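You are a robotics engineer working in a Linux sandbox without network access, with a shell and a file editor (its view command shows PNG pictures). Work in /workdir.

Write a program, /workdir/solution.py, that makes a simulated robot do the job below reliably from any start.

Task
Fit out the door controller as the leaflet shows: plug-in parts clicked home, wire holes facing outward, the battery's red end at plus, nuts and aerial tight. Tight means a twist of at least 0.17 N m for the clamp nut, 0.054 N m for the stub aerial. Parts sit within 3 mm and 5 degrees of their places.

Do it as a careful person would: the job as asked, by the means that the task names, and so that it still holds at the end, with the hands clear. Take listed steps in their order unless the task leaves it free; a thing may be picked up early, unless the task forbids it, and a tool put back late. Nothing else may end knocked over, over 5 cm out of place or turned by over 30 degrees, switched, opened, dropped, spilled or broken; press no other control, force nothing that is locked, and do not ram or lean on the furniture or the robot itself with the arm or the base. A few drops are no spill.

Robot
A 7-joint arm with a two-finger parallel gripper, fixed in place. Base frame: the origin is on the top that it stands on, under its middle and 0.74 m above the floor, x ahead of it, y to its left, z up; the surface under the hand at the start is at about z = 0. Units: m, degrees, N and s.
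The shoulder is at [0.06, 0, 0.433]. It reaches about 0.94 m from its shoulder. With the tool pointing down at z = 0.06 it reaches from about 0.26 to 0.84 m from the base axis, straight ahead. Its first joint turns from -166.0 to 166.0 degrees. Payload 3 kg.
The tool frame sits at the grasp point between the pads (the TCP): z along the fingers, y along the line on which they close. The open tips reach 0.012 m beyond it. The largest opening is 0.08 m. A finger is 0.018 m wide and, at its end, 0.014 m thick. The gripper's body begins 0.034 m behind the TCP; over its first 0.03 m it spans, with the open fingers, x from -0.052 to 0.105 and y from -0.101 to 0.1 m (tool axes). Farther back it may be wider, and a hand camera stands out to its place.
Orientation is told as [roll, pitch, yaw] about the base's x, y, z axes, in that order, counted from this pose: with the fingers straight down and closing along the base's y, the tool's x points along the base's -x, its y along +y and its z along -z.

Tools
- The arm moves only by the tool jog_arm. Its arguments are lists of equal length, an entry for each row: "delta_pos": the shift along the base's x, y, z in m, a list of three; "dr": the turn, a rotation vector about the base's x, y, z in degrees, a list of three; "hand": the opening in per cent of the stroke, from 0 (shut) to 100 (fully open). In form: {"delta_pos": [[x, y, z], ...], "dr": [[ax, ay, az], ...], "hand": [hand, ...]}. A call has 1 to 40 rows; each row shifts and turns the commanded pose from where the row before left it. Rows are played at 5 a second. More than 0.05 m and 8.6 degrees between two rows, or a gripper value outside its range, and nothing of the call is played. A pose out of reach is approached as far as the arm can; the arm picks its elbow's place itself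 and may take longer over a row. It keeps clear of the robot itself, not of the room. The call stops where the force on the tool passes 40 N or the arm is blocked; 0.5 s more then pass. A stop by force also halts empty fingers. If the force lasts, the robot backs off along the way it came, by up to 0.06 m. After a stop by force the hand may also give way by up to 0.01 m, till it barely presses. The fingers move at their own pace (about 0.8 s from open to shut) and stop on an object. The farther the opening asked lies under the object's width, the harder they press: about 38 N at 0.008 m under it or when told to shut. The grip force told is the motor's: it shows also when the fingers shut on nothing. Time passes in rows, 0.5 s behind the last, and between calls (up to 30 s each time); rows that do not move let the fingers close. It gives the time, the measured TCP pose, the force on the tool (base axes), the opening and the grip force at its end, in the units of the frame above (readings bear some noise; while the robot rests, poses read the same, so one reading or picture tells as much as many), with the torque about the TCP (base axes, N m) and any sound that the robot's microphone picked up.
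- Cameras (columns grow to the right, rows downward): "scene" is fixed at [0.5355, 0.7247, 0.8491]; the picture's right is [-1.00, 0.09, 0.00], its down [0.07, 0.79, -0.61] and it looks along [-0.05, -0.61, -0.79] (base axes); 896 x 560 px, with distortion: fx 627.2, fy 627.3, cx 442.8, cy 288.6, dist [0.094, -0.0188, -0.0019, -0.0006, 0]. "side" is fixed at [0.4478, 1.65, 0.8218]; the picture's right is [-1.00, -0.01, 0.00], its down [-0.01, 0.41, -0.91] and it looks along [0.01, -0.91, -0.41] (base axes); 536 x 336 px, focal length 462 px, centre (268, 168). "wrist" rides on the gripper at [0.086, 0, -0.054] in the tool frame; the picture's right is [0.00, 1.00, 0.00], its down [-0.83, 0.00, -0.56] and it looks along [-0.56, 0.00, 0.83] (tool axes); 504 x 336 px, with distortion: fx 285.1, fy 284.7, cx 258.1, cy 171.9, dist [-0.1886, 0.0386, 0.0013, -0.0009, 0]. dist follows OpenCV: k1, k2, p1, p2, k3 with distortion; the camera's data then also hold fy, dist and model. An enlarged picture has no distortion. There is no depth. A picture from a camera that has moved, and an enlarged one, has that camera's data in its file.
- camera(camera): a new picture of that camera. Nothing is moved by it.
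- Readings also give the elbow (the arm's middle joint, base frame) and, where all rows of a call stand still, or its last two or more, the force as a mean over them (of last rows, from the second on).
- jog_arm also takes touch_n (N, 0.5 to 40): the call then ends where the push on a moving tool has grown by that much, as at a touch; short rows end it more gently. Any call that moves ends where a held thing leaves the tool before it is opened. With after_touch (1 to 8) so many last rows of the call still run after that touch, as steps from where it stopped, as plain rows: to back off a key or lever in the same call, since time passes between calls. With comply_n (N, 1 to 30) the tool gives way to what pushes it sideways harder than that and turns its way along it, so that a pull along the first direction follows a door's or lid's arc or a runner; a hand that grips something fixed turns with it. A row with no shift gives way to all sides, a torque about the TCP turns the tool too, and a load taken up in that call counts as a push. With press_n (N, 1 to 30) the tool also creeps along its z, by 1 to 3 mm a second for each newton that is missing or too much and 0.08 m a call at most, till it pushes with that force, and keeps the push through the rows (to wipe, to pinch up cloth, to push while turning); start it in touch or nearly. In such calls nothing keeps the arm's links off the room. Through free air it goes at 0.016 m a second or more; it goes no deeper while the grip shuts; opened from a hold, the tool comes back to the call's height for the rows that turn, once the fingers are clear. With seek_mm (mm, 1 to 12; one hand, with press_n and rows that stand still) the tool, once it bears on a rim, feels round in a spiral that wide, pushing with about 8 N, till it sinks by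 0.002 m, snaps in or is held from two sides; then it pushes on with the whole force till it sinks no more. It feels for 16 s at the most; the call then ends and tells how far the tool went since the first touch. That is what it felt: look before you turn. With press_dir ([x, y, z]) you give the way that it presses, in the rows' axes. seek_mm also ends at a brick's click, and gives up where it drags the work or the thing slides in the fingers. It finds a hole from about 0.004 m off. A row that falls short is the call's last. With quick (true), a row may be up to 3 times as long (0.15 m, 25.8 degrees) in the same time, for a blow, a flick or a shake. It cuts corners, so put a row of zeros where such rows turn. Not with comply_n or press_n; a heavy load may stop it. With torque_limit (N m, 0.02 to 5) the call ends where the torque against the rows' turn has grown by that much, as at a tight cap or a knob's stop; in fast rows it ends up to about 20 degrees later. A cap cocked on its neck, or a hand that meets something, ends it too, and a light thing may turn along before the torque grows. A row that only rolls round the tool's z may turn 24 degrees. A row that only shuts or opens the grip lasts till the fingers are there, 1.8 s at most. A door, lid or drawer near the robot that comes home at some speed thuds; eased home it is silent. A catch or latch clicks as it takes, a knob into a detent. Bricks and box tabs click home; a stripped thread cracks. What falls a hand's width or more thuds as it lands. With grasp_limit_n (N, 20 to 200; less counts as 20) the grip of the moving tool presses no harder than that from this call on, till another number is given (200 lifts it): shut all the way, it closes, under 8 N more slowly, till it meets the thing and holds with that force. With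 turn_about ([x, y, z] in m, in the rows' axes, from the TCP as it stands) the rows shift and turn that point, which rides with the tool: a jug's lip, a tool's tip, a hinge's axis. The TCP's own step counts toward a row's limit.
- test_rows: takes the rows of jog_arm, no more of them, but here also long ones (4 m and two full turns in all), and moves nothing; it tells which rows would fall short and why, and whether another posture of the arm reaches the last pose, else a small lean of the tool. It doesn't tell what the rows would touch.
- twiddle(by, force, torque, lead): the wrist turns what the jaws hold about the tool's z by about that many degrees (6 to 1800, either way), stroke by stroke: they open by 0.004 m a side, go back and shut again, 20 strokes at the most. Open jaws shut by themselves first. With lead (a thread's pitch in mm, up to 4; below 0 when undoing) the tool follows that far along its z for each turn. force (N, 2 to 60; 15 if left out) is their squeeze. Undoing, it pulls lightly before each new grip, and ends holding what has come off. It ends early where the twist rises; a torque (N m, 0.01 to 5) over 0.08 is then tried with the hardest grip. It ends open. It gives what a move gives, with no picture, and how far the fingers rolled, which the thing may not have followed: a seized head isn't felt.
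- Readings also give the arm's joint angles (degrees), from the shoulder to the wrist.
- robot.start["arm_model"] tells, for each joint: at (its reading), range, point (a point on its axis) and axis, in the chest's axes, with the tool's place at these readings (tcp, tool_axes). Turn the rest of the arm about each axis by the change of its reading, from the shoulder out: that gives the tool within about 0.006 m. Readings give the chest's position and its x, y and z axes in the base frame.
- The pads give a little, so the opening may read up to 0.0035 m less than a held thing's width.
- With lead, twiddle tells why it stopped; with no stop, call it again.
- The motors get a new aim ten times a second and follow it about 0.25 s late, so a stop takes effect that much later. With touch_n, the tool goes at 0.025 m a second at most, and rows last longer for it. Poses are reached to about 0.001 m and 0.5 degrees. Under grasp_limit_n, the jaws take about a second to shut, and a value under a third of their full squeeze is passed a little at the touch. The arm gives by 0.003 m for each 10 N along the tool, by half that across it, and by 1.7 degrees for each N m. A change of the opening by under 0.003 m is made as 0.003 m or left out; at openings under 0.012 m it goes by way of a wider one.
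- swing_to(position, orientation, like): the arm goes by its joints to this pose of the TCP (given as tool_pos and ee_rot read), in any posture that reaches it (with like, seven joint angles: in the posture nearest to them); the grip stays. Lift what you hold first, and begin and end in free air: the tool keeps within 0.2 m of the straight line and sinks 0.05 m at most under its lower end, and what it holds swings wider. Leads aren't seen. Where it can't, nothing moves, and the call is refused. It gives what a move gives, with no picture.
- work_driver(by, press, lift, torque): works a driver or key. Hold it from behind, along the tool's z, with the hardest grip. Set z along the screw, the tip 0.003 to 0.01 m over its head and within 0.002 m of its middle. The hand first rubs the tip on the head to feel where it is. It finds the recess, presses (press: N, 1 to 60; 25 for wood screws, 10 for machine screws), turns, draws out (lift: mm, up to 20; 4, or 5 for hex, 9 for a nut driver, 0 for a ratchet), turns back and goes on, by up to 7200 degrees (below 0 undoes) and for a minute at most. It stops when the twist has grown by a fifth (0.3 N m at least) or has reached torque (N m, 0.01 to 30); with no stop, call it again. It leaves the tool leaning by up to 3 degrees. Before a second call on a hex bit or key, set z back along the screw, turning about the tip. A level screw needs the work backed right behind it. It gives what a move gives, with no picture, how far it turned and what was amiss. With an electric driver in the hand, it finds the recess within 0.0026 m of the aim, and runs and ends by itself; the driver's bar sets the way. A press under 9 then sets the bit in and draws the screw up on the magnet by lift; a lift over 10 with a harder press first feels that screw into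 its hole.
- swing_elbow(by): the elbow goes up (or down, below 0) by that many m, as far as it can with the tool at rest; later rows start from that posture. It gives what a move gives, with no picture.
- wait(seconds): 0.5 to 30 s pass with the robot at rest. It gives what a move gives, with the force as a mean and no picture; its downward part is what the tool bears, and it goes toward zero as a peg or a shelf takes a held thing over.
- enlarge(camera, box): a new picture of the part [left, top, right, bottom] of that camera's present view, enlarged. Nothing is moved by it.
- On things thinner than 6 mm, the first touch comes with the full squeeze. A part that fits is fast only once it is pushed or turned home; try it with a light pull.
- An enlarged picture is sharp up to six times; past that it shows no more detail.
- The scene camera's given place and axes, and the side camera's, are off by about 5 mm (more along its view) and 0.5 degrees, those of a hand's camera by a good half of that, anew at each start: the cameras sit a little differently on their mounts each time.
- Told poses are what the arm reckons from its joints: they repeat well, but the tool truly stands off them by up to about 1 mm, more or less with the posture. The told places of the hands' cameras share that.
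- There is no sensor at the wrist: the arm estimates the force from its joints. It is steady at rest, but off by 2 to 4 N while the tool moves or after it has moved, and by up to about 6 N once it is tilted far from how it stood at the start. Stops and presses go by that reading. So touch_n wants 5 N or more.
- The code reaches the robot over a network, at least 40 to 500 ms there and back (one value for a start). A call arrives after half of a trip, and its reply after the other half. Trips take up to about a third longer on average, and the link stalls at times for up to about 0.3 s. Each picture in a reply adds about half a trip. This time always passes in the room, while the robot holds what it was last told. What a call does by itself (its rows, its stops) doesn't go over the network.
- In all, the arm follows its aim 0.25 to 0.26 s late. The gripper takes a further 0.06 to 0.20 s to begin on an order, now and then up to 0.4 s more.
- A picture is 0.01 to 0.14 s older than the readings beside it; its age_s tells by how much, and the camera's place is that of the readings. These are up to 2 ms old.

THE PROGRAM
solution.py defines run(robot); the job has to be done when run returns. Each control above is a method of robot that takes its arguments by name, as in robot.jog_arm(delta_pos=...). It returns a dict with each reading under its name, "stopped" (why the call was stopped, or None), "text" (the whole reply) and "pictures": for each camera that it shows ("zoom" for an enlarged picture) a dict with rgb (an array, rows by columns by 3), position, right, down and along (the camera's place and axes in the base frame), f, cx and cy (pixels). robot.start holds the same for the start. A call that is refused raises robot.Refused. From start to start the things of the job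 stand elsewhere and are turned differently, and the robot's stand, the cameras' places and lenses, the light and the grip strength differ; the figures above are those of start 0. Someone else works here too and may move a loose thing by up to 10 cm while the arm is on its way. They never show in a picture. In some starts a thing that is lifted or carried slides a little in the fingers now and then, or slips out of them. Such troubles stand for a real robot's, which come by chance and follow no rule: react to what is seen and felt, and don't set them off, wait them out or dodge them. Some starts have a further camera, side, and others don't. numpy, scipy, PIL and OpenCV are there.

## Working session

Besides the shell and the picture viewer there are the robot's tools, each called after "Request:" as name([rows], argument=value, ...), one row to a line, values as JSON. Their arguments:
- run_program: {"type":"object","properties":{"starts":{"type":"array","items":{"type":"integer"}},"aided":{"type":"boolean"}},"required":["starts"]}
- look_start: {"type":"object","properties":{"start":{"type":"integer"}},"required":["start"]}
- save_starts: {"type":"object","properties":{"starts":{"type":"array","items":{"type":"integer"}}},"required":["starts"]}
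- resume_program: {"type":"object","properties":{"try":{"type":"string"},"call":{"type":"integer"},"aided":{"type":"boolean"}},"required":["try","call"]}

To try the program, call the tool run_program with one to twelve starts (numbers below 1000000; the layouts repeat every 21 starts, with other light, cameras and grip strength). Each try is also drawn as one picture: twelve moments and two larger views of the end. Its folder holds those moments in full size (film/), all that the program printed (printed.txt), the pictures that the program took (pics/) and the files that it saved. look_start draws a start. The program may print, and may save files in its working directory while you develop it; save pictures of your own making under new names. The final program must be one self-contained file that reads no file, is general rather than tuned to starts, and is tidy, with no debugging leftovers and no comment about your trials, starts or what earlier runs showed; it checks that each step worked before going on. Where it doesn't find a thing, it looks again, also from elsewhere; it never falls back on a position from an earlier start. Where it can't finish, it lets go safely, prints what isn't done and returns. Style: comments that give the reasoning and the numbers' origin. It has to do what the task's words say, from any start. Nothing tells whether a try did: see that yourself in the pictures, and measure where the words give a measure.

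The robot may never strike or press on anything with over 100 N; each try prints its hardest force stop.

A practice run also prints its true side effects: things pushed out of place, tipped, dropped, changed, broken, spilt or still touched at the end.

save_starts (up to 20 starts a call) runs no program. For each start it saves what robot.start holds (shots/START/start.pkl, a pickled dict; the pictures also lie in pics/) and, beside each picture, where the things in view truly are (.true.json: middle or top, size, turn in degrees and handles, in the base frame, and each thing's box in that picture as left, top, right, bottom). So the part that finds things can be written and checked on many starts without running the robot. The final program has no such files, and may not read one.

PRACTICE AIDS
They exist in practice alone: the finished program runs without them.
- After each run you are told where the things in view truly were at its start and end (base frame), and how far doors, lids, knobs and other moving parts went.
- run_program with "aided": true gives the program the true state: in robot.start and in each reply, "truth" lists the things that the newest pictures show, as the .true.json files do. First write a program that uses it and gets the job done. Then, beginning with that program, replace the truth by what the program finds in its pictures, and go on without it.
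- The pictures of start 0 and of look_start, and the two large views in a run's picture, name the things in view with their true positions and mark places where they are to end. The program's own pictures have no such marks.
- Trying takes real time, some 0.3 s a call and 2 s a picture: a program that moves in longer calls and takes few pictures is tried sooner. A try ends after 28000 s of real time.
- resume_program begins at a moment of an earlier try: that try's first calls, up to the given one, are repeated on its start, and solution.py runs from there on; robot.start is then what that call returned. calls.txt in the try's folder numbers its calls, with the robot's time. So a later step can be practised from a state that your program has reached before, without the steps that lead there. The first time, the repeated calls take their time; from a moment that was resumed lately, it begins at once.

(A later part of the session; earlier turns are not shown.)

```bash
cd /workdir && cat src/h_parts.py src/j_bench.py
```

```text
# ---------------------------------------------------------------- telling how a part lies

TURNS = 8  # directions that an edge in a picture is sorted into


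def shades(rgb):
    """Brightness, redness and greenness as logarithms, so that shade changes the first alone."""
    r, g, b = np.moveaxis(np.log(np.asarray(rgb, np.float32) + 0.04), -1, 0)
    return np.stack([(r + g + b) / 3, (r - b) / 2, (2 * g - r - b) / 3], -1)


def misfit(shade, paint):
    """Half the squared number of standard deviations by which pixels differ from a paint."""
    mean = shades(COLOURS[paint])
    d = shade - mean
    spread = 0.03 + 0.22 * np.hypot(mean[1], mean[2]) + 0.02 * np.maximum(-shade[..., 0], 0)
    light = np.maximum(d[..., 0] - 0.2, 0) + np.maximum(-0.65 - d[..., 0], 0)
    return 0.5 * ((d[..., 1] ** 2 + d[..., 2] ** 2) / spread ** 2 + (light / 0.15) ** 2) + np.log(spread / 0.03)


def backdrop(view, white, things, margin):
    """A picture's shades, and how badly each pixel fits the mat and the known things that lie within `margin` pixels of it."""
    shade = shades(cv2.GaussianBlur(view.rgb.astype(np.float32), (0, 0), 1.0) / white)
    masks = {}
    for shape, T in things:
        centres = apply(T, shape.centres)
        reach = shape.radii * view.f / np.maximum((centres - view.eye) @ view.T[:3, 2] - shape.radii, 1e-3)
        for k in np.flatnonzero((np.abs(view.project(centres) - view.size / 2) < view.size / 2 + 2 * reach[:, None]).all(1)):
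            piece = shape.pieces[k]
            mask = masks.setdefault(piece.paint, np.zeros(shade.shape[:2], np.uint8))
            cv2.fillConvexPoly(mask, outline(view, apply(T, piece.corners)), 1, shift=4)
    # Whatever fits nothing that is known, such as cloth or print, counts as three standard deviations off.
    ground = np.minimum(misfit(shade, 'mat'), 5)
    for paint, mask in masks.items():
        near = cv2.dilate(mask, np.ones((2 * int(margin) + 1,) * 2, np.uint8)) > 0
        ground[near] = np.minimum(ground[near], misfit(shade[near], paint))
    return shade, ground


def likeness(shade, ground, paint):
    """From -1 to 1, how much better a paint explains each pixel than what is known to be there."""
    return np.clip((ground - misfit(shade, paint)) / 3, -1, 1).astype(np.float32)


class Sheet:
    """One picture as layers that tell how well an edge of some direction, or some paint, fits each pixel."""

    def __init__(self, view, white, things, shape, point):
        self.view, self.shape, self.scale = view, shape, view.scale(point) * MM
        shade, ground = backdrop(view, white, things, 1.5 * self.scale)
        self.paints = np.unique(shape.skin[2])
        self.colours = [likeness(shade, ground, PAINTS[k]) for k in self.paints]
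        place, normal, weight = view.edges
        direction = np.arctan2(normal[:, 1], normal[:, 0]) / np.pi * TURNS
        self.distances = []
        for k in range(TURNS):
            u, v = place[(np.abs((direction - k + TURNS / 2) % TURNS - TURNS / 2) < 0.85) & (weight > 0.3)].round().astype(int).T
            empty = np.ones(view.rgb.shape[:2], np.uint8)
            empty[v, u] = 0
            self.distances.append(cv2.distanceTransform(empty, cv2.DIST_L2, 3) / self.scale)

    def blur(self, sigma):
        """Makes the layers forgive about sigma mm."""
        edges = [np.exp(-0.5 * (d / max(sigma, 1 / self.scale)) ** 2) - 0.3 for d in self.distances]
        colours = [cv2.GaussianBlur(c, (0, 0), max(0.5 * sigma * self.scale, 0.5)) for c in self.colours]
        self.layers = np.array(edges + colours, np.float32).ravel()

    def probes(self, T, blockers=()):
        """Points on the shape in sight, the layer that each has to match, and its weight (mm of edge, or mm2 / 3 of face)."""
        shape, view = self.shape, self.view
        i = shape.visible(T, view, blockers)
        span = (view.project(apply(T, shape.points[i] + shape.strokes[i] / 2))
                - view.project(apply(T, shape.points[i] - shape.strokes[i] / 2)))
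        direction = np.round(np.arctan2(span[:, 0], -span[:, 1]) / np.pi * TURNS).astype(int) % TURNS
        # Edges that lie side by side, as those of a bevel do, share one line in the picture.
        length = np.linalg.norm(span, axis=1) / self.scale
        key = np.c_[view.project(apply(T, shape.points[i])) / self.scale, 9 * direction]
        a, b = cKDTree(key).query_pairs(3.0, output_type='ndarray').T
        kin = np.exp(-0.5 * ((key[a] - key[b]) ** 2).sum(1) / 1.2 ** 2)
        crowd = length + np.bincount(np.r_[a, b], np.r_[kin * length[b], kin * length[a]], len(i))
        length = length / np.maximum(crowd / 3, 1)
        points, normals, paints, area = shape.skin
        facing = (normals * unit(apply(inv(T), view.eye) - points)).sum(1)
        j = shape.unhidden(points, np.flatnonzero(facing > 0.05), T, view, blockers)
        return (np.vstack([shape.points[i], points[j]]), np.r_[direction, TURNS + np.searchsorted(self.paints, paints[j])],
                np.r_[length, facing[j] * area / MM ** 2 / 3].astype(np.float32))

    def score(self, probes, T, shifts=np.zeros((1, 3))):
        """The match at each of the poses T, each of them moved by each of the shifts."""
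        points, layer, weight = probes
        middle = apply(T[0], self.shape.middle)
        width, height = self.view.size
        moves = (self.view.project(middle + shifts) - self.view.project(middle)).round().astype(int) @ [1, width]
        cells = (self.view.project(place(T, points)) + 0.5).astype(int) @ [1, width] + layer * width * height
        return self.layers.take(cells[:, None] + moves[:, None], mode='clip') @ weight

    def shares(self, probes, T):
        """The share of the shape's edges in sight that the picture shows, and the mean likeness of its faces."""
        points, layer, weight = probes
        sums = [self.score((points, layer, weight * part / max((weight * part).sum(), 1e-6)), T[None])[0, 0] for part in (layer < TURNS, layer >= TURNS)]
        return np.add(sums, [0.3, 0])


def upright(up):
    """A rotation that brings the direction `up` to the top."""
    return turn(unit(np.cross(up, Z)) if abs(up[2]) < 1 - 1e-12 else X, np.degrees(np.arccos(np.clip(up[2], -1, 1))))


def turned_apart(kind, A, B):
    """The angle between two attitudes of a part, not counting turns that leave it as it was."""
    cosines = [(np.trace(A[:3, :3].T @ B[:3, :3] @ S[:3, :3]) - 1) / 2 for S in kind.same]
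    return np.degrees(np.arccos(np.clip(max(cosines), -1, 1)))


@functools.cache
def attitudes(kind):
    """The different ways in which a part can lie on level ground, 15 degrees apart."""
    found = []
    for up, yaw in itertools.product(kind.rests, range(0, 360, 15)):
        R = turn(Z, yaw) @ upright(up)
        if all(turned_apart(kind, R, other) > 5 for other in found):
            found.append(R)
    return found


def grounded(shape, T, z):
    """The poses T raised or lowered until the shape's lowest corner is at the height z."""
    return shifted(T, Z * (z - (shape.corners @ T[..., 2, :3, None])[..., 0].min(-1) - T[..., 2, 3])[..., None])


def righted(kind, T):
    """The pose turned about the part's middle until the side that is most nearly up is quite so."""
    up = T[:3, :3].T @ Z
    if kind.same is ALL_ROUND and abs(up[2]) < 0.7:
        side = unit(up * [1, 1, 0])
    else:
        side = np.sign(up) * (np.abs(up) == np.abs(up).max())
    R = upright(T[:3, :3] @ side) @ T[:3, :3]
    return pose(apply(T, kind.shape.middle) - R @ kind.shape.middle, R)


def best_distinct(kind, scored, count, angle):
    """The best few of (score, pose) that are different from each other."""
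    kept = []
    for score, T in sorted(scored, key=lambda s: -s[0]):
        middle = apply(T, kind.shape.middle)
        if len(kept) < count and all(turned_apart(kind, T, U) > angle or np.linalg.norm(apply(U, kind.shape.middle) - middle) > angle * 0.3 * MM
                                     for _, U in kept):
            kept.append((score, T))
    return kept


def interpret(kind, views, white, things, seeds, shifts):
    """Tries the poses `seeds`, each moved by each of the shifts, on the views.

    Gives the best pose, its score, its lead over the best other pose, and its shares of edges and paint found.
    """
    shape, rng = kind.shape, np.random.default_rng(0)
    sheets = [Sheet(view, white, things, shape, apply(seeds[0], shape.middle)) for view in views]
    scored = []
    for sheet in sheets:
        sheet.blur(2.0)
    for T in seeds:
        scores = sum(sheet.score([p[::2] for p in sheet.probes(T)], T[None], shifts)[0] for sheet in sheets)
        scored.append((scores.max(), shifted(T, shifts[scores.argmax()])))
    # The best of them are shaken about, which also finds a part that leans on something.
    for sigma, count, angle in ((1.5, 10, 20), (1.0, 7, 12), (0.7, 5, 8)):
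        for sheet in sheets:
            sheet.blur(sigma)
        seeds, scored = best_distinct(kind, scored, count, angle), []
        for _, T in seeds:
            probes = [sheet.probes(T) for sheet in sheets]
            for size in (5, 3, 2):
                turns = Rotation.from_rotvec(rng.normal(size=(60, 3)) * np.radians(size * sigma)).as_matrix()
                tries = np.tile(T, (61, 1, 1))
                tries[1:, :3, :3] = turns @ T[:3, :3]
                tries[1:, :3, 3] = apply(T, shape.middle) - tries[1:, :3, :3] @ shape.middle + rng.normal(size=(60, 3)) * size * sigma * 0.15 * MM
                scores = sum(sheet.score(p, tries)[:, 0] for sheet, p in zip(sheets, probes))
                T = tries[scores.argmax()]
            scored.append((scores.max(), T))
    for sheet in sheets:
        sheet.blur(0.4)
    seeds, scored = best_distinct(kind, scored, 4, 8), []
    for _, T in seeds:
        T = refine(shape, T, views, (1, 0.8, 0.6, 0.5, 0.4, 0.3, 0.3, 0.25, 0.25), blockers=things)[0]
        scored.append((sum(sheet.score(sheet.probes(T, things), T[None])[0, 0] for sheet in sheets), T))
    (score, T), *others = best_distinct(kind, scored, 2, 25)
    # Most parts lie flat on the table or the board, which is believed if it explains the views nearly as well.
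    flat = righted(kind, T)
    foot = apply(flat, shape.corners)[:, 2].min()
    ground = BOARD_TOP * MM * (foot > BOARD_TOP * MM / 2)
    if apart(flat, T)[1] < 9 and abs(foot - ground) < 0.003:
        flat = grounded(shape, flat, ground)
        tight = np.diag(np.r_[3 * MM, 3 * MM, 0.01 * MM, np.radians([0.02, 0.02, 5])] ** -2.0)
        flat = refine(shape, flat, views, (0.8, 0.6, 0.4, 0.3, 0.25), (flat, tight), things)[0]
        if sum(sheet.score(sheet.probes(flat, things), flat[None])[0, 0] for sheet in sheets) > score - 22 * len(views):
            T = flat
    lead = score - others[0][0] if others else np.inf
    return T, score, lead, np.mean([sheet.shares(sheet.probes(T, things), T) for sheet in sheets], 0)


def lying_near(kind, point, levels, reach=0.015):
    """Seeds and shifts for a part that lies within `reach` of a point, on one of the levels."""
    shape = kind.shape
    seeds = [pose(np.r_[(point - R @ shape.middle)[:2], -(shape.corners @ R[2]).min()], R) for R in attitudes(kind)]
    span = np.linspace(-1, 1, 11) * reach * max(1, shape.radius / 0.03)
    return seeds, np.array(list(itertools.product(span, span, levels)))


def whiteness(views, board):
    """The kit board's colour as the camera shows it."""
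    spots = apply(board, np.array([(x, y, BOARD_TOP) for x in range(-380, 390, 10) for y in range(-105, 150, 10) if abs(x) > 160 or y > 100]) * MM)
    colours = []
    for view in views:
        u, v = view.project(spots[view.shows(spots)]).round().astype(int).T
        colours.append(view.rgb[v, u][uncovered(view)[v, u] > 0])
    return np.median(np.vstack(colours), 0).astype(np.float32)


# ---------------------------------------------------------------- knowing where everything is

class Part:
    """One part of the job: its pose T where that is known, and its seat in the board's frame."""

    def __init__(self, kind, seat, entry):
        self.kind, self.seat, self.entry = kind, pose(np.array(seat) * MM), entry * MM
        self.T, self.fitted = None, False

    @property
    def middle(self):
        return apply(self.T, self.kind.shape.middle)


class Bench:
    """Finds the board, trues the camera on the chassis, and keeps track of the parts."""

    # In transit the hand passes over any small part, wherever it may have been moved to.
    LID = 0.045

    def __init__(self, arm):
        self.arm, self.parts = arm, [Part(*step) for step in STEPS]
        self.board, wide = find_board(arm)
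        self.leaflet, self.white = find_leaflet(wide, self.board), whiteness(wide, self.board)
        self.bare = Room(arm.joints, self.board[:3, 3], self.fixed())
        self.table, self.heap = table_and_clutter(wide, self.white, self.board, self.bare)
        views = self.survey(self.bare.with_things((), 0.16))
        self.map_clutter(wide + views)
        self.true_up()
        for view in wide + views:
            view.T = view.told @ arm.correction
        self.leaflet, self.white = find_leaflet(wide + views, self.board), whiteness(views, self.board)
        self.bare = Room(arm.joints, self.board[:3, 3], self.fixed())
        self.map_clutter(wide + views)
        self.glances = self.glance(views)

    def fixed(self):
        return [(BOARD, self.board), (CHASSIS, self.board), (LEAFLET, self.leaflet), (PEDESTAL, pose())]

    def others(self, but=()):
        return [(part.kind.shape, part.T) for part in self.parts if part.T is not None and part not in but]

    def room(self, but=(), lid=0.0):
        return self.cluttered.with_things(self.others(but), lid)

    def transit(self, but=()):
        """The room for free moves; while a tall part is missing, it may stand anywhere."""
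        tall = [BOARD_TOP * MM + part.kind.shape.size[2] for part in self.parts if part.T is None and part not in but]
        return self.room(but, max([self.LID] + tall))

    def on_plan(self, plan, points):
        """The values of a plan at points of the table."""
        cell = ((apply(inv(self.board), points) - CELLS[0, 0])[..., :2] / CELL).round().astype(int)
        return plan[cell[..., 1].clip(0, plan.shape[0] - 1), cell[..., 0].clip(0, plan.shape[1] - 1)]

    def map_clutter(self, views):
        self.table, self.heap = table_and_clutter(views, self.white, self.board, self.bare)
        heap = self.on_plan(self.heap * ndimage.binary_dilation(self.table, disc(0.06)), self.bare.spots(2))
        self.cluttered = self.bare.with_things(())
        self.cluttered.heights[:] = np.maximum(self.bare.heights, np.kron(heap / Room.UNIT, np.ones((2, 2))))

    def glance(self, views):
        return [Glance(view, self.white, self.board, self.fixed(), self.bare) for view in views]

    def survey(self, room, shift=0.0):
        """Pictures of the table, taken until the part of it round the board has been seen about twice."""
        grid = apply(self.board, CELLS)
        wanted = (np.abs(CELLS[..., 0]) < 0.52) & (np.abs(CELLS[..., 1] + 0.02) < 0.27) & (self.heap == 0) & (self.bare.height(grid, 8) < 0.016)
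        need, views = 1.0 * wanted, []
        for _ in range(9):
            pull = cv2.GaussianBlur(need, (0, 0), 0.07 / CELL) * wanted
            if pull.max() < 0.06:
                break
            target = grid.reshape(-1, 3)[pull.argmax()] + shift * self.board[:3, 0]
            if self.arm.look_at(room, target, 0.4, steepest=20) or self.arm.look_at(room, target, 0.4):
                views += self.arm.quarters()
                need = np.maximum(need - np.minimum(np.max([sight(view, grid, self.bare) for view in views[-4:]], 0), 0.7), 0)
            need *= 1 - 0.6 * (np.linalg.norm(grid - target, axis=-1) < 0.1)
        return views

    def true_up(self):
        """Looks at the chassis from all round, which gives its pose and the camera's to some tenths of a mm."""
        arm, room, stations = self.arm, self.transit(), []
        middle = apply(self.board, [-0.02, 0, 0.02])
        for _ in range(7):
            earlier = [Z] + [views[0].eye - middle for views in stations[-4:]]
            if (arm.look_at(room, middle, 0.24, earlier, 30, rolls=[views[0].T[:3, 0] for views in stations[-1:]])
                    or arm.look_at(room, middle, 0.24, earlier[-1:], 18)):
                stations.append([arm.photo(apply(self.board, [x, 0, 0.02]), 0.06) for x in (-0.085, 0.01, 0.095)])
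        if len(stations) < 3:
            raise Trouble('the chassis cannot be seen from enough sides')
        self.board, arm.correction = calibrate(self.board, stations, arm.correction)

    def levels(self, point):
        """The heights on which a part near a point may rest."""
        near = self.bare.height(point + np.array(list(itertools.product(np.arange(-20, 21, 4), np.arange(-20, 21, 4), [0]))) * MM)
        low, high = near.min(), min(near.max(), 0.028)
        return np.linspace(low, high, int(np.ceil(max(high - low, 0) / 0.005)) + 1)

    def study(self, part, point, reach, rivals=()):
        """Looks at a place from two to four sides. Tells whether the part is there, and then notes how it lies.

        rivals are other kinds of part that might be taken for it.
        """
        arm, kind, room, views = self.arm, part.kind, self.transit([part]), []
        things, part.T = self.fixed() + self.others([part]), None
        # A part shows half or more of its edges, and a gaudy one its paint; pale paint looks much like the board.
        least = np.array([0.42, -0.15 if kind.pale or kind is CARD else 0.25])
        for count in (2, 3, 4):
            while len(views) < count:
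                earlier = [view.eye - point for view in views]
                if not (arm.look_at(room, point, 0.22, earlier, 40) or arm.look_at(room, point, 0.25, earlier, 12)):
                    break
                views.append(arm.photo(point, 1.3 * kind.shape.radius + reach))
            if not views:
                return False
            T, score, lead, shares = interpret(kind, views, self.white, things, *lying_near(kind, point, self.levels(point), reach))
            if (shares > least + 0.08).all() and lead > 20 * len(views) or len(views) < count or (shares < least - 0.12).any():
                break
            point = apply(T, kind.shape.middle)
        if (shares > least).all() and all(
                interpret(rival, views, self.white, things, *lying_near(rival, point, self.levels(point), reach))[1] < score for rival in rivals):
            part.T = T
        return part.T is not None

    def likely(self):
        """Where a part can lie. Past the table's rim the floor shows, and rims of cloth look like many things."""
        possible = ndimage.binary_erosion(self.table, disc(0.04)) & (self.heap < 0.04) & (self.bare.height(apply(self.board, CELLS)) < 0.09)
        return possible * np.where(ndimage.binary_dilation(self.heap > 0, disc(0.03)), 0.5, 1)

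    def search(self, part, glances, tries):
        """Studies the places in the glances that look most like the part."""
        grid = apply(self.board, CELLS)
        plan = trace(part.kind, glances, self.others([part]), self.likely())
        # A nest hides the outline of a pale part that stands in it, so there any sign counts double.
        for kind, x, y, *_ in NESTS:
            plan *= 1 + (kind is part.kind) * (np.hypot(CELLS[..., 0] - x * MM, CELLS[..., 1] - y * MM) < 0.01)
        rivals = {other.kind for other in self.parts if other.kind.pale and part.kind.pale and not other.fitted} - {part.kind, BATTERY, AERIAL}
        for _ in range(tries):
            if plan.max() < 0.03:
                break
            point = grid.reshape(-1, 3)[plan.argmax()]
            point = np.r_[point[:2], self.levels(point).mean() + part.kind.shape.size.min() / 2]
            if self.study(part, point, 0.015 if part.kind is not AERIAL else 0.027, rivals):
                return True
            plan *= np.linalg.norm((grid - point)[..., :2], axis=-1) > 0.012 + 0.4 * part.kind.shape.radius
        return False

    def take_stock(self):
        """Finds the parts, the gaudy and the big ones first: each one found makes the others easier to tell."""
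        order = [BLUE_PLUG, GREEN_PLUG, PURPLE_FUSE, RELAY, ORANGE_PLUG, BATTERY, RED_FUSE, NUT, CARD, CLAMP, RADIO, AERIAL, GREY_PLUG]
        for tries in (2, 5):
            for part in sorted(self.parts, key=lambda part: order.index(part.kind)):
                if part.T is None:
                    self.search(part, self.glances, tries)

    def find_again(self, part, point):
        """Finds a part that is not where it was: first close to a point, then anywhere on the table."""
        part.T = None
        if self.arm.look_at(self.transit(), point, 0.36, steepest=20) or self.arm.look_at(self.transit(), point, 0.36):
            if self.search(part, self.glance(self.arm.quarters()), 2):
                return
        for shift in (0.0, 0.06):
            if self.search(part, self.glance(self.survey(self.transit(), shift)), 5):
                return
        raise Trouble(f'the {part.kind.name} is not to be found')

    def open_spots(self, room, near, count=3):
        """Level, bare places with much room round them, in easy reach and not far from a point."""
        spots = room.spots(5)
        z = spots[..., 2].astype(np.float32)
        level = ndimage.maximum_filter(z, 13) - ndimage.minimum_filter(z, 13) < MM
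        room_round = np.minimum(ndimage.distance_transform_edt(z < 0.02) * 0.005, 0.12)
        out = np.linalg.norm(spots[..., :2] - self.arm.joints.shoulder[:2], axis=-1)
        score = room_round - 0.6 * np.maximum(np.abs(out - 0.48) - 0.07, 0) - 0.06 * np.linalg.norm(spots - near, axis=-1)
        score[~(level & (z < 0.009) & self.on_plan(ndimage.binary_erosion(self.table, disc(0.14)), spots))] = -9
        chosen = []
        for _ in range(count):
            chosen.append(spots.reshape(-1, 3)[score.argmax()])
            score[np.linalg.norm(spots - chosen[-1], axis=-1) < 0.09] = -9
        return chosen
```

```bash
cd /workdir && cat src/k_plan.py src/m_job.py
```

```text
# ---------------------------------------------------------------- choosing grasps

# The pad's face in the tool's x and z: its middle and half its size.
PAD_MIDDLE, PAD_HALF = 3 * MM, 8.75 * MM
# How much wider than the part the jaws stand: to take it, to take it askew, and to let go of it between neighbours.
TAKING, ASKEW, LEAVING = 0.008, 0.014, 0.004
STEEPEST = 62  # degrees; with more lean the hand would meet the table before the fingers do


class Grasps:
    """All ways to hold a kind of part: TCP poses in its frame, turned in steps of 5 degrees about the closing axis."""

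    def __init__(self, kind):
        size = np.r_[kind.grip[:2], kind.grip[3] - kind.grip[2]]
        centre = Z * kind.grip[2:].mean()
        rows = []
        for group, (axis, sign, angle) in enumerate(itertools.product(kind.across, (1, -1), range(0, 360, 5))):
            side = np.cross(Z, axis)
            along = turn(axis, angle) @ -Z
            R = np.c_[np.cross(sign * axis, along), sign * axis, along]
            extents = abs(size @ side), size[2]
            face = np.array([u * extents[0] * side + v * extents[1] * Z for u, v in itertools.product(np.linspace(-0.45, 0.45, 10), repeat=2)])
            # The pads may sit off the face's middle, towards the hand, to keep the finger tips off the ground.
            offsets = []
            for direction, extent in zip((side, Z), extents):
                steps = np.arange(0, extent / 2 + 1.4 * PAD_HALF, np.clip(extent / 7, MM, 6 * MM))
                square = abs(along @ direction) < 0.2
                offsets.append(np.outer(np.r_[steps, -steps[1:]] if square else -np.sign(along @ direction) * steps, direction))
            pads = (offsets[0][:, None] + offsets[1]).reshape(-1, 3)
            touched = (np.abs((face - pads[:, None]) @ R[:, ::2]) < PAD_HALF).all(-1)
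            share = touched.mean(1) * extents[0] * extents[1] / min(extents[0] * extents[1], 170 * MM ** 2)
            # A grip far from the middle lets the part's weight, or the push into its seat, turn it between the pads.
            lever = touched @ face / np.maximum(touched.sum(1), 1)[:, None]
            lever = np.abs(lever @ side) + 0.3 * np.abs(lever[:, 2])
            palm = (kind.shape.corners @ along).min() - (centre + pads) @ along + PAD_MIDDLE > -0.028
            for k in np.flatnonzero((share > 0.2) & palm):
                rows.append((pose(centre + pads[k] - PAD_MIDDLE * along, R), size @ axis, group, 0.8 * (1 - min(share[k], 1)) ** 2 + 25 * lever[k]))
        self.T, self.width, self.group, self.cost = (np.array(column) for column in zip(*rows))


grasps = functools.cache(Grasps)


def spread(width, slack):
    """The opening round a part. Under 12 mm the jaws would go by way of a wider one."""
    return max(width + slack, 0.013)


def crowding(room, T, width, opening, shut_room=None):
    """A cost for each TCP pose: zero with plenty of room round hand and fingers, infinite where they would touch."""
    cost = np.full(len(T), np.inf)
    i = np.flatnonzero(room.gap(T, np.vstack([fingers(opening, FINGER.corners), HAND_OUTLINE]), 1) > 0.0007)
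    i = i[room.gap(T[i], fingers(opening, FINGER_SKIN), 1) > 0.0007]
    i = i[(shut_room or room).gap(T[i], fingers(width, FINGER_SKIN[FINGER_SKIN[:, 1] < 3 * MM]), 0) > 0.0005]
    body = room.gap(T[i], HAND_SKIN, 5)
    i, body = i[body > 0.0025], body[body > 0.0025]
    tips = room.gap(T[i], fingers(opening, FINGER_SKIN[FINGER_SKIN[:, 2] > -0.012]), 3)
    cost[i] = 0.3 * np.clip(1 - tips / 0.003, 0, 1) + 0.5 * np.clip(1 - body / 0.012, 0, 1) ** 2
    return cost


def fit(room, ways, T, slack, allowed=True, shut_room=None, reach=True):
    """The cost of each grasp on a part at T (one pose, or one for each grasp)."""
    hands = T @ ways.T
    cost = np.full(len(hands), np.inf, np.float32)
    usable = allowed & (hands[:, 2, 2] < -np.cos(np.radians(STEEPEST))) & (np.abs(hands[:, 2, 1]) < 0.4)
    for width in np.unique(ways.width[usable]):
        i = np.flatnonzero(usable & (ways.width == width))
        cost[i] = crowding(room, hands[i], width, spread(width, slack), shut_room)
    i = np.flatnonzero(np.isfinite(cost))
    if reach and len(i):
        # Grasps of one attitude lie within a few mm of each other, so the arm is tried for one of them.
        _, first, member = np.unique(ways.group[i], return_index=True, return_inverse=True)
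        cost[i] += room.reach(hands[i[first]])[1][member]
    return cost


def tipped(kind, ways, T, degrees):
    """For each grasp, the part's pose when it is set down short of T by a tilt that spares the hand as much lean."""
    hands = T @ ways.T
    axes = hands[:, :3, 1] * np.sign(hands[:, 2, :1])
    poses = np.tile(T, (len(hands), 1, 1))
    poses[:, :3, :3] = Rotation.from_rotvec(np.radians(degrees) * axes).as_matrix() @ T[:3, :3]
    poses[:, :3, 3] = apply(T, kind.shape.middle) - poses[:, :3, :3] @ kind.shape.middle
    return grounded(kind.shape, poses, apply(T, kind.shape.corners)[:, 2].min())


class Stage:
    """A way to lay a part down on open ground, and what each grasp costs there to put it and to take it."""

    # A part that is let go up to 10 degrees short of its rest falls into it; the narrowest, a plug's nose, tips at 14.
    TILTS = np.array([0, 5, 10])

    def __init__(self, kind, T, guess=None):
        self.kind, self.T, self.sure = kind, T, False
        if guess:
            self.put, self.take = guess.put, guess.take

    def work_out(self, room, allowed=True, reach=True):
        ways = grasps(self.kind)
        self.take = fit(room, ways, self.T, TAKING, allowed, reach=reach)
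        leaning = allowed & ((self.T @ ways.T)[:, 2, 2] > -0.87)
        puts = [self.take] + [fit(room, ways, tipped(self.kind, ways, self.T, tilt), TAKING, leaning, reach=reach) + 0.003 * tilt ** 2 for tilt in self.TILTS[1:]]
        self.put, self.tilt, self.sure = np.min(puts, 0), self.TILTS[np.argmin(puts, 0)], reach
        if not reach:
            # Until the arm has been tried on it, a stage is taken to cost a little more than a good one does.
            self.put, self.take = self.put + 0.3, self.take + 0.3
        return self


@functools.cache
def open_stages(kind):
    """The part's rests on an empty table. A fuse or card on its blades is no rest."""
    empty = Room(None, (0, 0))
    rests = [up for up in kind.rests if up[2] < 1 or kind not in (RED_FUSE, PURPLE_FUSE, CARD)]
    return [Stage(kind, grounded(kind.shape, pose(-upright(up) @ kind.shape.middle, upright(up)), 0)).work_out(empty, reach=False) for up in rests]


def variants(kind, T):
    """The poses that describe the same part; for a round one, starting from that with its x level."""
    if kind.same is ALL_ROUND and abs(T[2, 2]) < 0.998:
        T = T @ pose(R=turn(Z, -np.degrees(np.arctan2(T[2, 0], T[2, 1]))))
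    return [T @ S for S in kind.same]


def seat_costs(kind, room, seat):
    """The cost of each grasp for the move into the seat, for each of the poses in which the part fits it."""
    ways = grasps(kind)
    lean = np.degrees(np.arccos(np.abs(ways.T[:, 2, 2]).clip(0, 1)))
    if kind.fixing == 'screw':
        # The wrist turns about the tool's own axis, so that has to be the thread's.
        allowed = (lean < 1) & (np.hypot(ways.T[:, 0, 3], ways.T[:, 1, 3]) < 0.1 * MM)
    else:
        allowed = lean < (STEEPEST if kind.fixing == 'click' else 21)
    seats = [seat @ S for S in kind.same]
    return seats, np.array([fit(room, ways, T, LEAVING, allowed) + lean / 70 for T in seats], np.float32)


Move = collections.namedtuple('Move', 'hand width slack goal grasp seats')


def pick_costs(part, room, room_with, shunned):
    """The poses that a part may be taken as, the jaws' slack for each, and the cost of every grasp on each.

    A part that leans on something can also be taken as if it lay flat: the pads right it, or hold it by its corners.
    shunned lists TCP poses that have failed before.
    """
    kind, ways = part.kind, grasps(part.kind)
    starts = [(T, TAKING) for T in variants(kind, part.T)]
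    costs = [fit(room_with, ways, T, slack, shut_room=room) for T, slack in starts]
    flat = righted(kind, part.T)
    if apart(flat, part.T)[1] > 4:
        for T, slack in itertools.product(variants(kind, flat), (TAKING, ASKEW)):
            hands = T @ ways.T
            # Only with much of the part between the pads is there still enough when it turns.
            costs.append(fit(room_with, ways, T, slack, (hands[:, 2, 2] < -0.9) & (ways.cost < 0.5), room) + 0.9 + 0.2 * (slack == TAKING))
            starts.append((T, slack))
    for row, (T, _) in zip(costs, starts):
        for hand in shunned:
            row += 0.5 * (np.abs(T @ ways.T - hand)[:, :3].max((1, 2)) < 0.15)
    return starts, np.array(costs)


def plan(part, room, room_with, seat, spots, shunned, stops_left):
    """The first move of the cheapest way to take a part to its seat, laying it down at most `stops_left` times; or None."""
    kind, ways = part.kind, grasps(part.kind)
    seats, into = seat_costs(kind, room, seat)
    starts, out = pick_costs(part, room, room_with, shunned)
    stages = [Stage(kind, pose(spot, turn(Z, yaw)) @ stage.T, stage) for spot in spots for yaw in range(0, 360, 30) for stage in open_stages(kind)]
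    own, seated = (ways.cost + 1).astype(np.float32), into.min(0)
    for _ in range(60):
        put, take = np.array([stage.put for stage in stages]), np.array([stage.take for stage in stages])
        # held[n][g] is the cost from holding the part by grasp g to its seat with at most n stops, lying[n][k] from stage k.
        held, lying, stopping = [seated], [], np.inf
        for _ in range(stops_left):
            lying.append((take + (own + held[-1])).min(1))
            stopping = (put + lying[-1][:, None]).min(0)
            held.append(np.minimum(seated, stopping))
        # What is taken askew has to be laid down first.
        total = out + own + np.array([held[-1] if k < len(kind.same) else stopping + np.zeros_like(own) for k in range(len(starts))])
        if not np.isfinite(total.min()):
            return None
        start, first = np.unravel_index(total.argmin(), total.shape)
        g, stops = first, []
        for n in reversed(range(stops_left)):
            if held[n + 1][g] >= seated[g] and (stops or start < len(kind.same)):
                break
            stops.append(stages[(put[:, g] + lying[n]).argmin()])
            g = (stops[-1].take + own + held[n]).argmin()
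        doubtful = [stage for stage in stops if not stage.sure]
        if not doubtful:
            goal = tipped(kind, ways, stops[0].T, stops[0].tilt[first])[first] if stops else seats[into[:, first].argmin()]
            T, slack = starts[start]
            return Move(T @ ways.T[first], ways.width[first], slack, goal, ways.T[first], not stops)
        doubtful[0].work_out(room, np.isfinite(doubtful[0].put))
    return None


# ---------------------------------------------------------------- handling the parts

def shares(kind, T, view, white, things):
    sheet = Sheet(view, white, things, kind.shape, apply(T, kind.shape.middle))
    sheet.blur(0.4)
    return sheet.shares(sheet.probes(T, things), T)


class Job:
    """The leaflet's steps, each made of looking, taking, turning the part over where needed, and fitting it."""

    def __init__(self, arm):
        self.arm, self.bench = arm, Bench(arm)
        self.grasp, self.width = None, 0.0

    def hover(self, T, but=()):
        """Goes to a place straight above the TCP pose T, in a posture from which the arm can sink to it."""
        arm, room = self.arm, self.bench.transit(but)
        q, cost = self.bench.room(but).reach(T[None], arm.q, 5.0)
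        gap = room.gap(T[None], np.vstack([HAND_SKIN, fingers(arm.opening, FINGER_SKIN), arm.load]), 15)[0]
        above = shifted(T, Z * max(0.04, 0.024 - gap))
        postures = arm.joints.postures(above[None], 2.0)[0]
        way = np.nan_to_num(np.abs(postures - q[0]).max(1), nan=np.inf)
        if not np.isfinite(cost[0] + way.min()):
            raise Trouble('out of reach')
        arm.travel(room, above, postures[way.argmin()])

    def go(self, T, speed=0.06, **options):
        """A straight move that must not meet anything."""
        stopped = self.arm.slide(T, speed, **options)
        if stopped:
            raise Trouble(f'stopped: {stopped}')

    def rise(self, but):
        arm = self.arm
        gap = self.bench.transit(but).gap(arm.T[None], np.vstack([HAND_SKIN, fingers(arm.opening, FINGER_SKIN), arm.load]), 15)[0]
        self.go(shifted(arm.T, Z * max(0.03, 0.024 - gap)))

    def last_look(self, part):
        """Checks from above that the part still lies as it did, and corrects its pose for this posture of the arm."""
        bench, kind = self.bench, part.kind
        things = bench.fixed() + bench.others([part])
        view = self.arm.photo(part.middle, kind.shape.radius + 0.01)
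        prior = np.diag(np.r_[2 * MM, 2 * MM, 0.5 * MM, np.radians([1.5, 1.5, 3])] ** -2.0)
        T = refine(kind.shape, part.T, [view], (1.5, 1.2, 1, 0.8, 0.6, 0.4, 0.3, 0.25, 0.2), (part.T, prior), things)[0]
        edges, paint = shares(kind, T, view, bench.white, things)
        if edges < 0.35 or paint < -0.15:
            raise Trouble('the part has moved')
        part.T = T

    def look_in_hand(self, part):
        """Measures how the part sits between the pads."""
        arm, bench, kind = self.arm, self.bench, part.kind
        T = arm.T @ inv(self.grasp)
        view = arm.photo(apply(T, kind.shape.middle), kind.shape.radius + 0.008)
        # The pads fix the part across the jaws; along them it can slide and turn.
        axes = np.kron(np.eye(2), arm.T[:3, :3])
        prior = axes @ np.diag(np.r_[2 * MM, 0.6 * MM, 2 * MM, np.radians([1.5, 6, 1.5])] ** -2.0) @ axes.T
        T = refine(kind.shape, T, [view], (1.5, 1.2, 1, 0.8, 0.6, 0.4, 0.3, 0.2, 0.15, 0.15), (T, prior))[0]
        edges, paint = shares(kind, T, view, bench.white, [])
        self.grasp = inv(T) @ arm.T
        arm.load = apply(inv(self.grasp), kind.shape.skin[0][::4])
        return edges, paint

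    def take(self, part, move):
        arm, kind = self.arm, part.kind
        if arm.asked < STROKE:
            arm.jaws(STROKE)
        self.hover(move.hand)
        # From here on the part is described in the same way as the move does.
        part.T = min(variants(kind, part.T), key=lambda T: apart(T @ move.grasp, move.hand)[1])
        before = part.T
        self.last_look(part)
        change = level(part.T @ inv(before))
        T = pose(move.hand[:3, 3] + (part.middle - apply(before, kind.shape.middle)) * [1, 1, 0], change[:3, :3] @ move.hand[:3, :3])
        arm.asked = spread(move.width, move.slack)
        self.go(shifted(T, Z * (arm.T[2, 3] - T[2, 3])))
        self.go(shifted(T, Z * 0.015))
        arm.slide(T, 0.02, touch_n=7)
        arm.jaws(0)
        self.width = arm.opening
        if not move.width - 0.004 < arm.opening < move.width + move.slack / 2:
            raise Trouble('the jaws missed the part')
        # Shutting has centred the part between the pads and, if it could, turned its faces to them.
        held = inv(arm.T) @ part.T
        if arm.opening < move.width + 0.0007:
            side = held[:3, :3] @ move.grasp[:3, 1]
            R = Rotation.from_rotvec(np.cross(side, Y)).as_matrix() @ held[:3, :3]
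            held = pose(apply(held, kind.shape.middle) - R @ kind.shape.middle, R)
        held[1, 3] -= apply(held, kind.shape.middle)[1]
        self.grasp, arm.load, part.T = inv(held), apply(held, kind.shape.skin[0][::4]), None
        self.rise([part])
        self.look_in_hand(part)

    def let_go(self, part, T, slack):
        self.arm.jaws(spread(self.width + 0.001, slack))
        part.T, self.grasp, self.arm.load = T, None, np.zeros((0, 3))
        self.rise([part])

    def put(self, part, move):
        """Lays the part on open ground, and looks how it has settled."""
        arm, shape, room = self.arm, part.kind.shape, self.bench.room([part])
        hand, ground = move.goal @ move.grasp, apply(move.goal, shape.corners)[:, 2].min()
        self.hover(hand, [part])
        self.look_in_hand(part)
        # If the part has turned between the pads, the hand makes up for as much of that as the table lets it.
        error = difference(move.goal, hand @ inv(self.grasp))[3:] @ hand[:3, 1]
        for R in [turn(hand[:3, 1], np.degrees(error) * share) @ hand[:3, :3] for share in (1, 0.6, 0.3, 0)] + [upright(-hand[:3, 2]) @ hand[:3, :3]]:
            T = grounded(shape, pose(hand[:3, 3], R) @ inv(self.grasp), ground) @ self.grasp
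            if np.isfinite(crowding(room, shifted(T, Z * MM)[None], self.width, spread(self.width, TAKING))[0]):
                break
        self.go(shifted(T, Z * (arm.T[2, 3] - T[2, 3])))
        self.go(shifted(T, Z * 0.005))
        arm.slide(shifted(T, -Z * 0.0005), 0.01, touch_n=5)
        self.let_go(part, arm.T @ inv(self.grasp), TAKING)
        if not self.bench.study(part, part.middle, 0.012):
            raise Trouble('the part did not stay')

    def line_up(self, part, seat, height):
        """Brings the part to a height over its seat, with both measured in one picture. Gives the seat as seen."""
        arm, bench = self.arm, self.bench
        self.go(shifted(seat @ self.grasp, Z * (height + 0.006)))
        self.look_in_hand(part)
        views = [arm.photo(seat[:3, 3], radius) for radius in (0.03, 0.07)]
        blockers = bench.others([part]) + [(part.kind.shape, arm.T @ inv(self.grasp))]
        board = refine(CHASSIS, bench.board, views, (1.2, 1, 0.8, 0.6, 0.4, 0.3, 0.25, 0.2), (bench.board, belief(1.5, 0.2, 0.2)), blockers)[0]
        seat = board @ inv(bench.board) @ seat
        self.go(shifted(seat @ self.grasp, Z * height), 0.02)
        return seat

    def seat(self, part, seat):
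        arm = self.arm
        self.hover(seat @ self.grasp, [part])
        seat = self.line_up(part, seat, part.entry + 0.002)
        T = seat @ self.grasp
        if part.kind.fixing == 'click':
            arm.slide(shifted(T, -Z * 0.001), 0.01, touch_n=8)
            arm.slide(shifted(T, -Z * 0.008), 0.01, touch_n=30)
            self.let_go(part, seat, LEAVING)
        elif part.kind.fixing == 'lay':
            arm.slide(shifted(T, -Z * 0.002), 0.015, touch_n=12)
            self.let_go(part, seat, LEAVING)
        else:
            arm.slide(T, 0.01, touch_n=6)
            for _ in range(3):
                arm.read(arm.robot.twiddle(by=1800, force=20, torque=0.25 if part.kind is NUT else 0.08, lead=1.0))
                if 'twist' in arm.reply['text']:
                    break
            self.let_go(part, seat, TAKING)
        part.fitted = True

    def fit(self, part):
        bench, shunned, last, stops = self.bench, [], None, 3
        for _ in range(6):
            try:
                if part.T is None:
                    bench.find_again(part, bench.board[:3, 3] if last is None else last)
                    stops = 3
                last, room, seat = part.middle, bench.room([part]), bench.board @ part.seat
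                setting = part, room, bench.room(), seat, bench.open_spots(room, seat[:3, 3]), shunned
                move = plan(*setting, stops) or plan(*setting, 3)
                if move is None:
                    return
                shunned.append(move.hand)
                self.take(part, move)
                shunned.pop()
                if move.seats:
                    return self.seat(part, move.goal)
                stops, last = max(stops - 1, 0), move.goal[:3, 3]
                self.put(part, move)
            except Trouble:
                self.let_go(part, None, TAKING)


def run(robot):
    job = Job(Arm(robot))
    job.bench.take_stock()
    for part in job.bench.parts:
        job.fit(part)
```

```bash
cd /workdir && cat dbg.py ds.py t19.py fk.sh lg.py; wc -l fake.py; ls runs shots | head -80; df -h /workdir | tail -1
```

```text
# ======== development only: logging wrappers
import pickle,time,os
_out=open('out.txt','w');_t0=time.time();_S={'n':0,'t':0,'img':0}
np.set_printoptions(precision=2,suppress=True,linewidth=200)
def P(*x): print(_S['n'],round(_S['t']),*x,file=_out,flush=True)
U6=np.array([1e3,1e3,1e3,57.3,57.3,57.3])
def _pack(v): return dict(jpg=cv2.imencode('.png',v.rgb)[1],f=v.f,c=v.centre,T=v.T,told=v.told,bl=[b[1] for b in v.blockers])
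def _draw(view,shape,T,bl=()):
    im=(255*(view.rgb/255.)**.7).astype(np.uint8)[:,:,::-1].copy();i=shape.visible(T,view,bl)
    a=view.project(apply(T,shape.points[i]-shape.strokes[i]*.25));b=view.project(apply(T,shape.points[i]+shape.strokes[i]*.25))
    for p,q in zip((a*16).astype(int).tolist(),(b*16).astype(int).tolist()): cv2.line(im,p,q,(255,0,255),1,cv2.LINE_AA,4)
    return im
def _save(tag,im,obj=None):
    _S['img']+=1;n=f"d{_S['img']:03d}_{tag}".replace(' ','_');cv2.imwrite(n+'.jpg',im)
    if obj is not None: pickle.dump(obj,open(n+'.pkl','wb'))
    return n[:4]
class _Robot:
    def __init__(s,r): s.r=r;s.start=r.start;s.Refused=r.Refused;s.calls=open('texts.txt','w')
    def __getattr__(s,k):
        f=getattr(s.r,k)
        def g(**a):
            _S['n']+=1
            try: r=f(**a)
            except s.Refused as e: P('  REFUSED',k,str(e)[:150],'from',_S.get('q'),a if k=='swing_to' else '');raise
            _S['t']=r.get('time_s',_S['t']);_S['q']=r.get('joint angles');o={x:y for x,y in a.items() if x not in('delta_pos','dr','hand','position','orientation','like','box','camera')}
            if k!='enlarge':
                print(_S['n'],k,o,np.sum(a.get('delta_pos',[[0]]),0)*1e3,a.get('hand',[''])[-1],r['text'].replace('\n',' | '),file=s.calls,flush=True)
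                extra={x:y for x,y in r.items() if x not in('stopped','text','time_s','tool_pos','ee_rot','ft_force','ft_torque','opening','finger_force','joint angles','elbow','pictures','chest position','chest axes','truth','stops so far','mean force') and not x.startswith(('joints allow','stopped in'))}
                if o or r.get('stopped') or extra: P('   ',k[:3],o,(np.sum(a.get('delta_pos',[[0]]),0)*1e3).round(1),'z',round(r['tool_pos'][2]*1e3,1),'F',r['ft_force'],'o',round(r['opening']*1e3,1),str(r.get('stopped') or '')[:60],str(extra or '')[:200])
            return r
        return g
def _wrap(owner,name,after):
    f=owner[name] if isinstance(owner,dict) else getattr(owner,name)
    def g(*a,**k):
        t=time.process_time()
        try: r=f(*a,**k)
        except Trouble as e: P('TROUBLE in',name,e);raise
        if after: after(r,time.process_time()-t,*a,**k)
        return r
    owner.__setitem__(name,g) if isinstance(owner,dict) else setattr(owner,name,g)
_G=globals()
def _a(r,dt,kind,views,white,things,seeds,shifts):
    n=_save('study_'+kind.name,np.hstack([_draw(v,kind.shape,r[0],things)[:,86:418] for v in views]),dict(kind=kind.name,views=[_pack(v) for v in views],T=r[0],white=white,seed=seeds[0],shifts=shifts))
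    P('  interpret',n,kind.name,len(views),'score',round(float(r[1])),'lead',round(min(float(r[2]),999)),r[3],(apply(r[0],kind.shape.middle)*1e3).round(1),'up',r[0][2,:3],round(dt,1))
_wrap(_G,'interpret',_a)
def _a(r,dt,shape,T,views,sigmas,prior=None,blockers=()):
    who=__import__('sys')._getframe(2).f_code.co_name
    if who in('interpret','calibrate','find_leaflet'): return
    if who=='interpret': return
    n=_save(who,np.hstack([_draw(v,shape,r[0],blockers) for v in views]),dict(views=[_pack(v) for v in views],T=T,R=r[0],prior=prior))
    d=difference(r[0],T);c=apply(T,shape.middle) if shape is not CHASSIS else views[0].on_level(views[0].size/2,.025)
    d[:3]=apply(r[0]@inv(T),c)-c;P('  ',who,n,(d*U6).round(1))
_wrap(_G,'refine',_a)
_wrap(_G,'shares',lambda r,dt,*a:P('     shares',r))
_wrap(_G,'match_board',lambda r,dt,*a:P('match_board',round(r[1],2)))
def _a(r,dt,T,stations,c):
    P('calibrate',len(stations),r[0][:3,3]*1e3,round(np.degrees(np.arctan2(r[0][1,0],r[0][0,0])),2),difference(r[1],pose())*U6,round(dt,1))
    pickle.dump(dict(T=T,stations=[[_pack(v) for v in s] for s in stations],r=r),open('cal.pkl','wb'))
_wrap(_G,'calibrate',_a)
def _a(r,dt,part,*a):
    if r is None: return P('PLAN none',part.kind.name,round(dt,1))
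    g=r.grasp;lean=lambda H:round(np.degrees(np.arccos(min(-H[2,2],1)))*np.sign(H[2,0]+1e-9))
    P('PLAN',part.kind.name,'up',part.T[2,:3],'width',round(r.width*1e3,1),round(r.slack*1e3),'at',(g[:3,3]*1e3).round(1),'lean',lean(r.hand),lean(r.goal@g),'SEAT' if r.seats else f'stage {(r.goal[:2,3]*1e3).round()} up {r.goal[2,:3]}',round(dt,1))
_wrap(_G,'plan',_a)
def _state(b): return dict(board=b.board,leaflet=b.leaflet,white=b.white,table=b.table,heap=b.heap,corr=b.arm.correction,parts=[(p.T,p.fitted) for p in b.parts],heights=b.cluttered.heights,centre=b.cluttered.centre)
def _dump(b,name):
    import zlib;open(name,'wb').write(zlib.compress(pickle.dumps(_state(b)),1))
_wrap(Bench,'take_stock',lambda r,dt,b:(P('stock missing',[p.kind.name for p in b.parts if p.T is None],round(dt),'MB',__import__('resource').getrusage(0).ru_maxrss//1024),_dump(b,'stock.pkz')))
_wrap(Bench,'survey',lambda r,dt,b,*a:P('survey',len(r)//4,round(dt)))
_wrap(Bench,'__init__',lambda r,dt,b,*a:P('bench',round(dt)))
_wrap(Job,'fit',lambda r,dt,j,p:(P('FITTED' if p.fitted else 'FAILED',p.kind.name,'cpu',round(time.process_time()),'real',round(time.time()-_t0)),_dump(j.bench,f'state{j.bench.parts.index(p):02d}.pkz')))
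for _n in('take','put','seat'): _wrap(Job,_n,None)
_wrap(Bench,'find_again',None)
_run=run
def run(robot): _run(_Robot(robot))
from dv import *
from truth import board as tboard, things as tthings
def unpack(d,corr=None):
    v=View(cv2.imdecode(d['jpg'],1),d['f'],d['c'],d['T'] if corr is None else d['told']@corr);v.told=d['told'];v.blockers=[(FINGER,T) for T in d['bl']];return v
def logs(): return sorted(glob.glob('/workdir/runs/01[0-2]_start*/log.pkl'),key=lambda p:int(p.split('start')[1].split('/')[0]))
def num(p): return int(p.split('start')[1].split('/')[0])
KINDS={'red plug-in fuse':RED_FUSE,'purple plug-in fuse':PURPLE_FUSE,'grey terminal plug':GREY_PLUG,'blue terminal plug':BLUE_PLUG,'green terminal plug':GREEN_PLUG,'orange terminal plug':ORANGE_PLUG,'lock relay':RELAY,'radio module':RADIO,'speech card':CARD,'standby battery':BATTERY,'battery clamp':CLAMP,'clamp nut':NUT,'stub aerial':AERIAL}
def load(p):
    L=pickle.load(open(p,'rb'));B,corr=pickle.load(open(p.replace('log.pkl','cal.pkl'),'rb'));return L,B,corr
def sq(im,n=160): return cv2.resize(im,(n,n),interpolation=cv2.INTER_AREA) if im.size else np.zeros((n,n,3),np.uint8)
import json,zlib
def state(path): return pickle.loads(zlib.decompress(open(path,'rb').read()))
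def runview(d,n,corr,opening=.08):
    j=json.load(open(f'{d}/pics/{n:03d}_zoom.json'));j['rgb']=cv2.imread(f'{d}/pics/{n:03d}_zoom.png')[:,:,::-1].copy();v=mkview(j,corr);v.told=campose(j)
    H=v.told@inv(CAMERA);v.blockers=[(FINGER,H@s@pose(Y*opening/2)) for s in TWO_WAYS];return v
def runviews(d,a,b,corr): return [runview(d,n,corr) for n in range(a,b+1) if os.path.exists(f'{d}/pics/{n:03d}_zoom.json')]
class _A: pass
def mkbench(S,n=0):
    b=Bench.__new__(Bench);b.arm=_A();b.arm.joints=Joints(pickle.load(open('/workdir/shots/0/start.pkl','rb')));b.arm.correction=S['corr']
    b.board,b.leaflet,b.white,b.table,b.heap=S['board'],S['leaflet'],S['white'],S['table'],S['heap'];b.parts=[Part(*s) for s in STEPS]
    for p,(T,f) in zip(b.parts,S['parts']): p.T,p.fitted=T,f
    b.bare=Room(b.arm.joints,S['centre'],b.fixed());b.cluttered=Room(b.arm.joints,S['centre'],(),S['heights']);return b
from ds import *
import sys
np.set_printoptions(precision=2,suppress=True,linewidth=200)
lean=lambda H:round(np.degrees(np.arccos(min(-H[2,2],1)))*np.sign(H[2,0]+1e-9))
for d in sys.argv[1:]:
    n=num(d+'/');S=state(d+'/stock.pkz');b=mkbench(S);out=[];t0=time.process_time()
    for p in b.parts:
        seat=b.board@p.seat
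        if p.T is not None:
            txt=[];T0=p.T
            for stops in (3,2,1,0):
                room=b.room([p]);mv=plan(p,room,b.room(),seat,b.open_spots(room,seat[:3,3]),[],stops)
                if mv is None: txt.append(f'NONE(up{p.T[2,:3]} at{(apply(inv(b.board),p.middle)*1e3).round()})');break
                txt.append(f"{lean(mv.hand)}>{lean(mv.goal@mv.grasp)}")
                if mv.seats: break
                p.T=grounded(p.kind.shape,righted(p.kind,mv.goal),apply(mv.goal,p.kind.shape.corners)[:,2].min())
            out.append(p.kind.name[:2]+p.kind.name.split()[-1][:2]+' '+','.join(txt))
        p.T=seat;p.fitted=True
    print(n,' | '.join(out),round(time.process_time()-t0),flush=True)
#!/bin/bash
cd /workdir; export OMP_NUM_THREADS=1 OPENBLAS_NUM_THREADS=1; ./mk.sh dbg.py $EXTRA
for n in "$@"; do (timeout 560 python3 fk.py $n 2>&1 | tail -5) & done; wait
import sys,re
for l in open(sys.argv[1]):
    l=re.sub(r"\"joints allow a turn about the tool's z of\": \[[^]]*\],? ?","",l)
    l=re.sub(r"'stops so far': '[^']*',? ?","",l)
    l=l.replace("'mean force': ","mf");l=re.sub(r"stopped in row (\d+): the force on the tool changed by as much a?",r"TOUCH\1",l)
    l=re.sub(r"'stopped in row.*$","",l);l=re.sub(r"\{,? ?\}","",l);l=re.sub(r" +"," ",l).replace('[ ','[').replace(' ]',']')
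    print(l.rstrip())
69 fake.py
runs:
003_start1
004_start0
005_start7
006_start1
006_start3
007_start0
008_start0
008_start2
008_start5
009_start0
009_start1
009_start12
009_start2
009_start5
009_start8
010_start0
010_start1
010_start12
010_start2
010_start5
010_start8
011_start0
011_start12
012_start10
012_start11
012_start13
012_start14
012_start3
012_start4
012_start6
012_start7
012_start9

shots:
0
1
10
11
12
13
14
15
16
17
18
19
2
20
21
22
23
24
25
26
27
28
29
3
30
31
32
33
34
35
36
37
38
39
4
5
6
7
8
9
/dev/vda        252G  3.4G   78G   5% /
```

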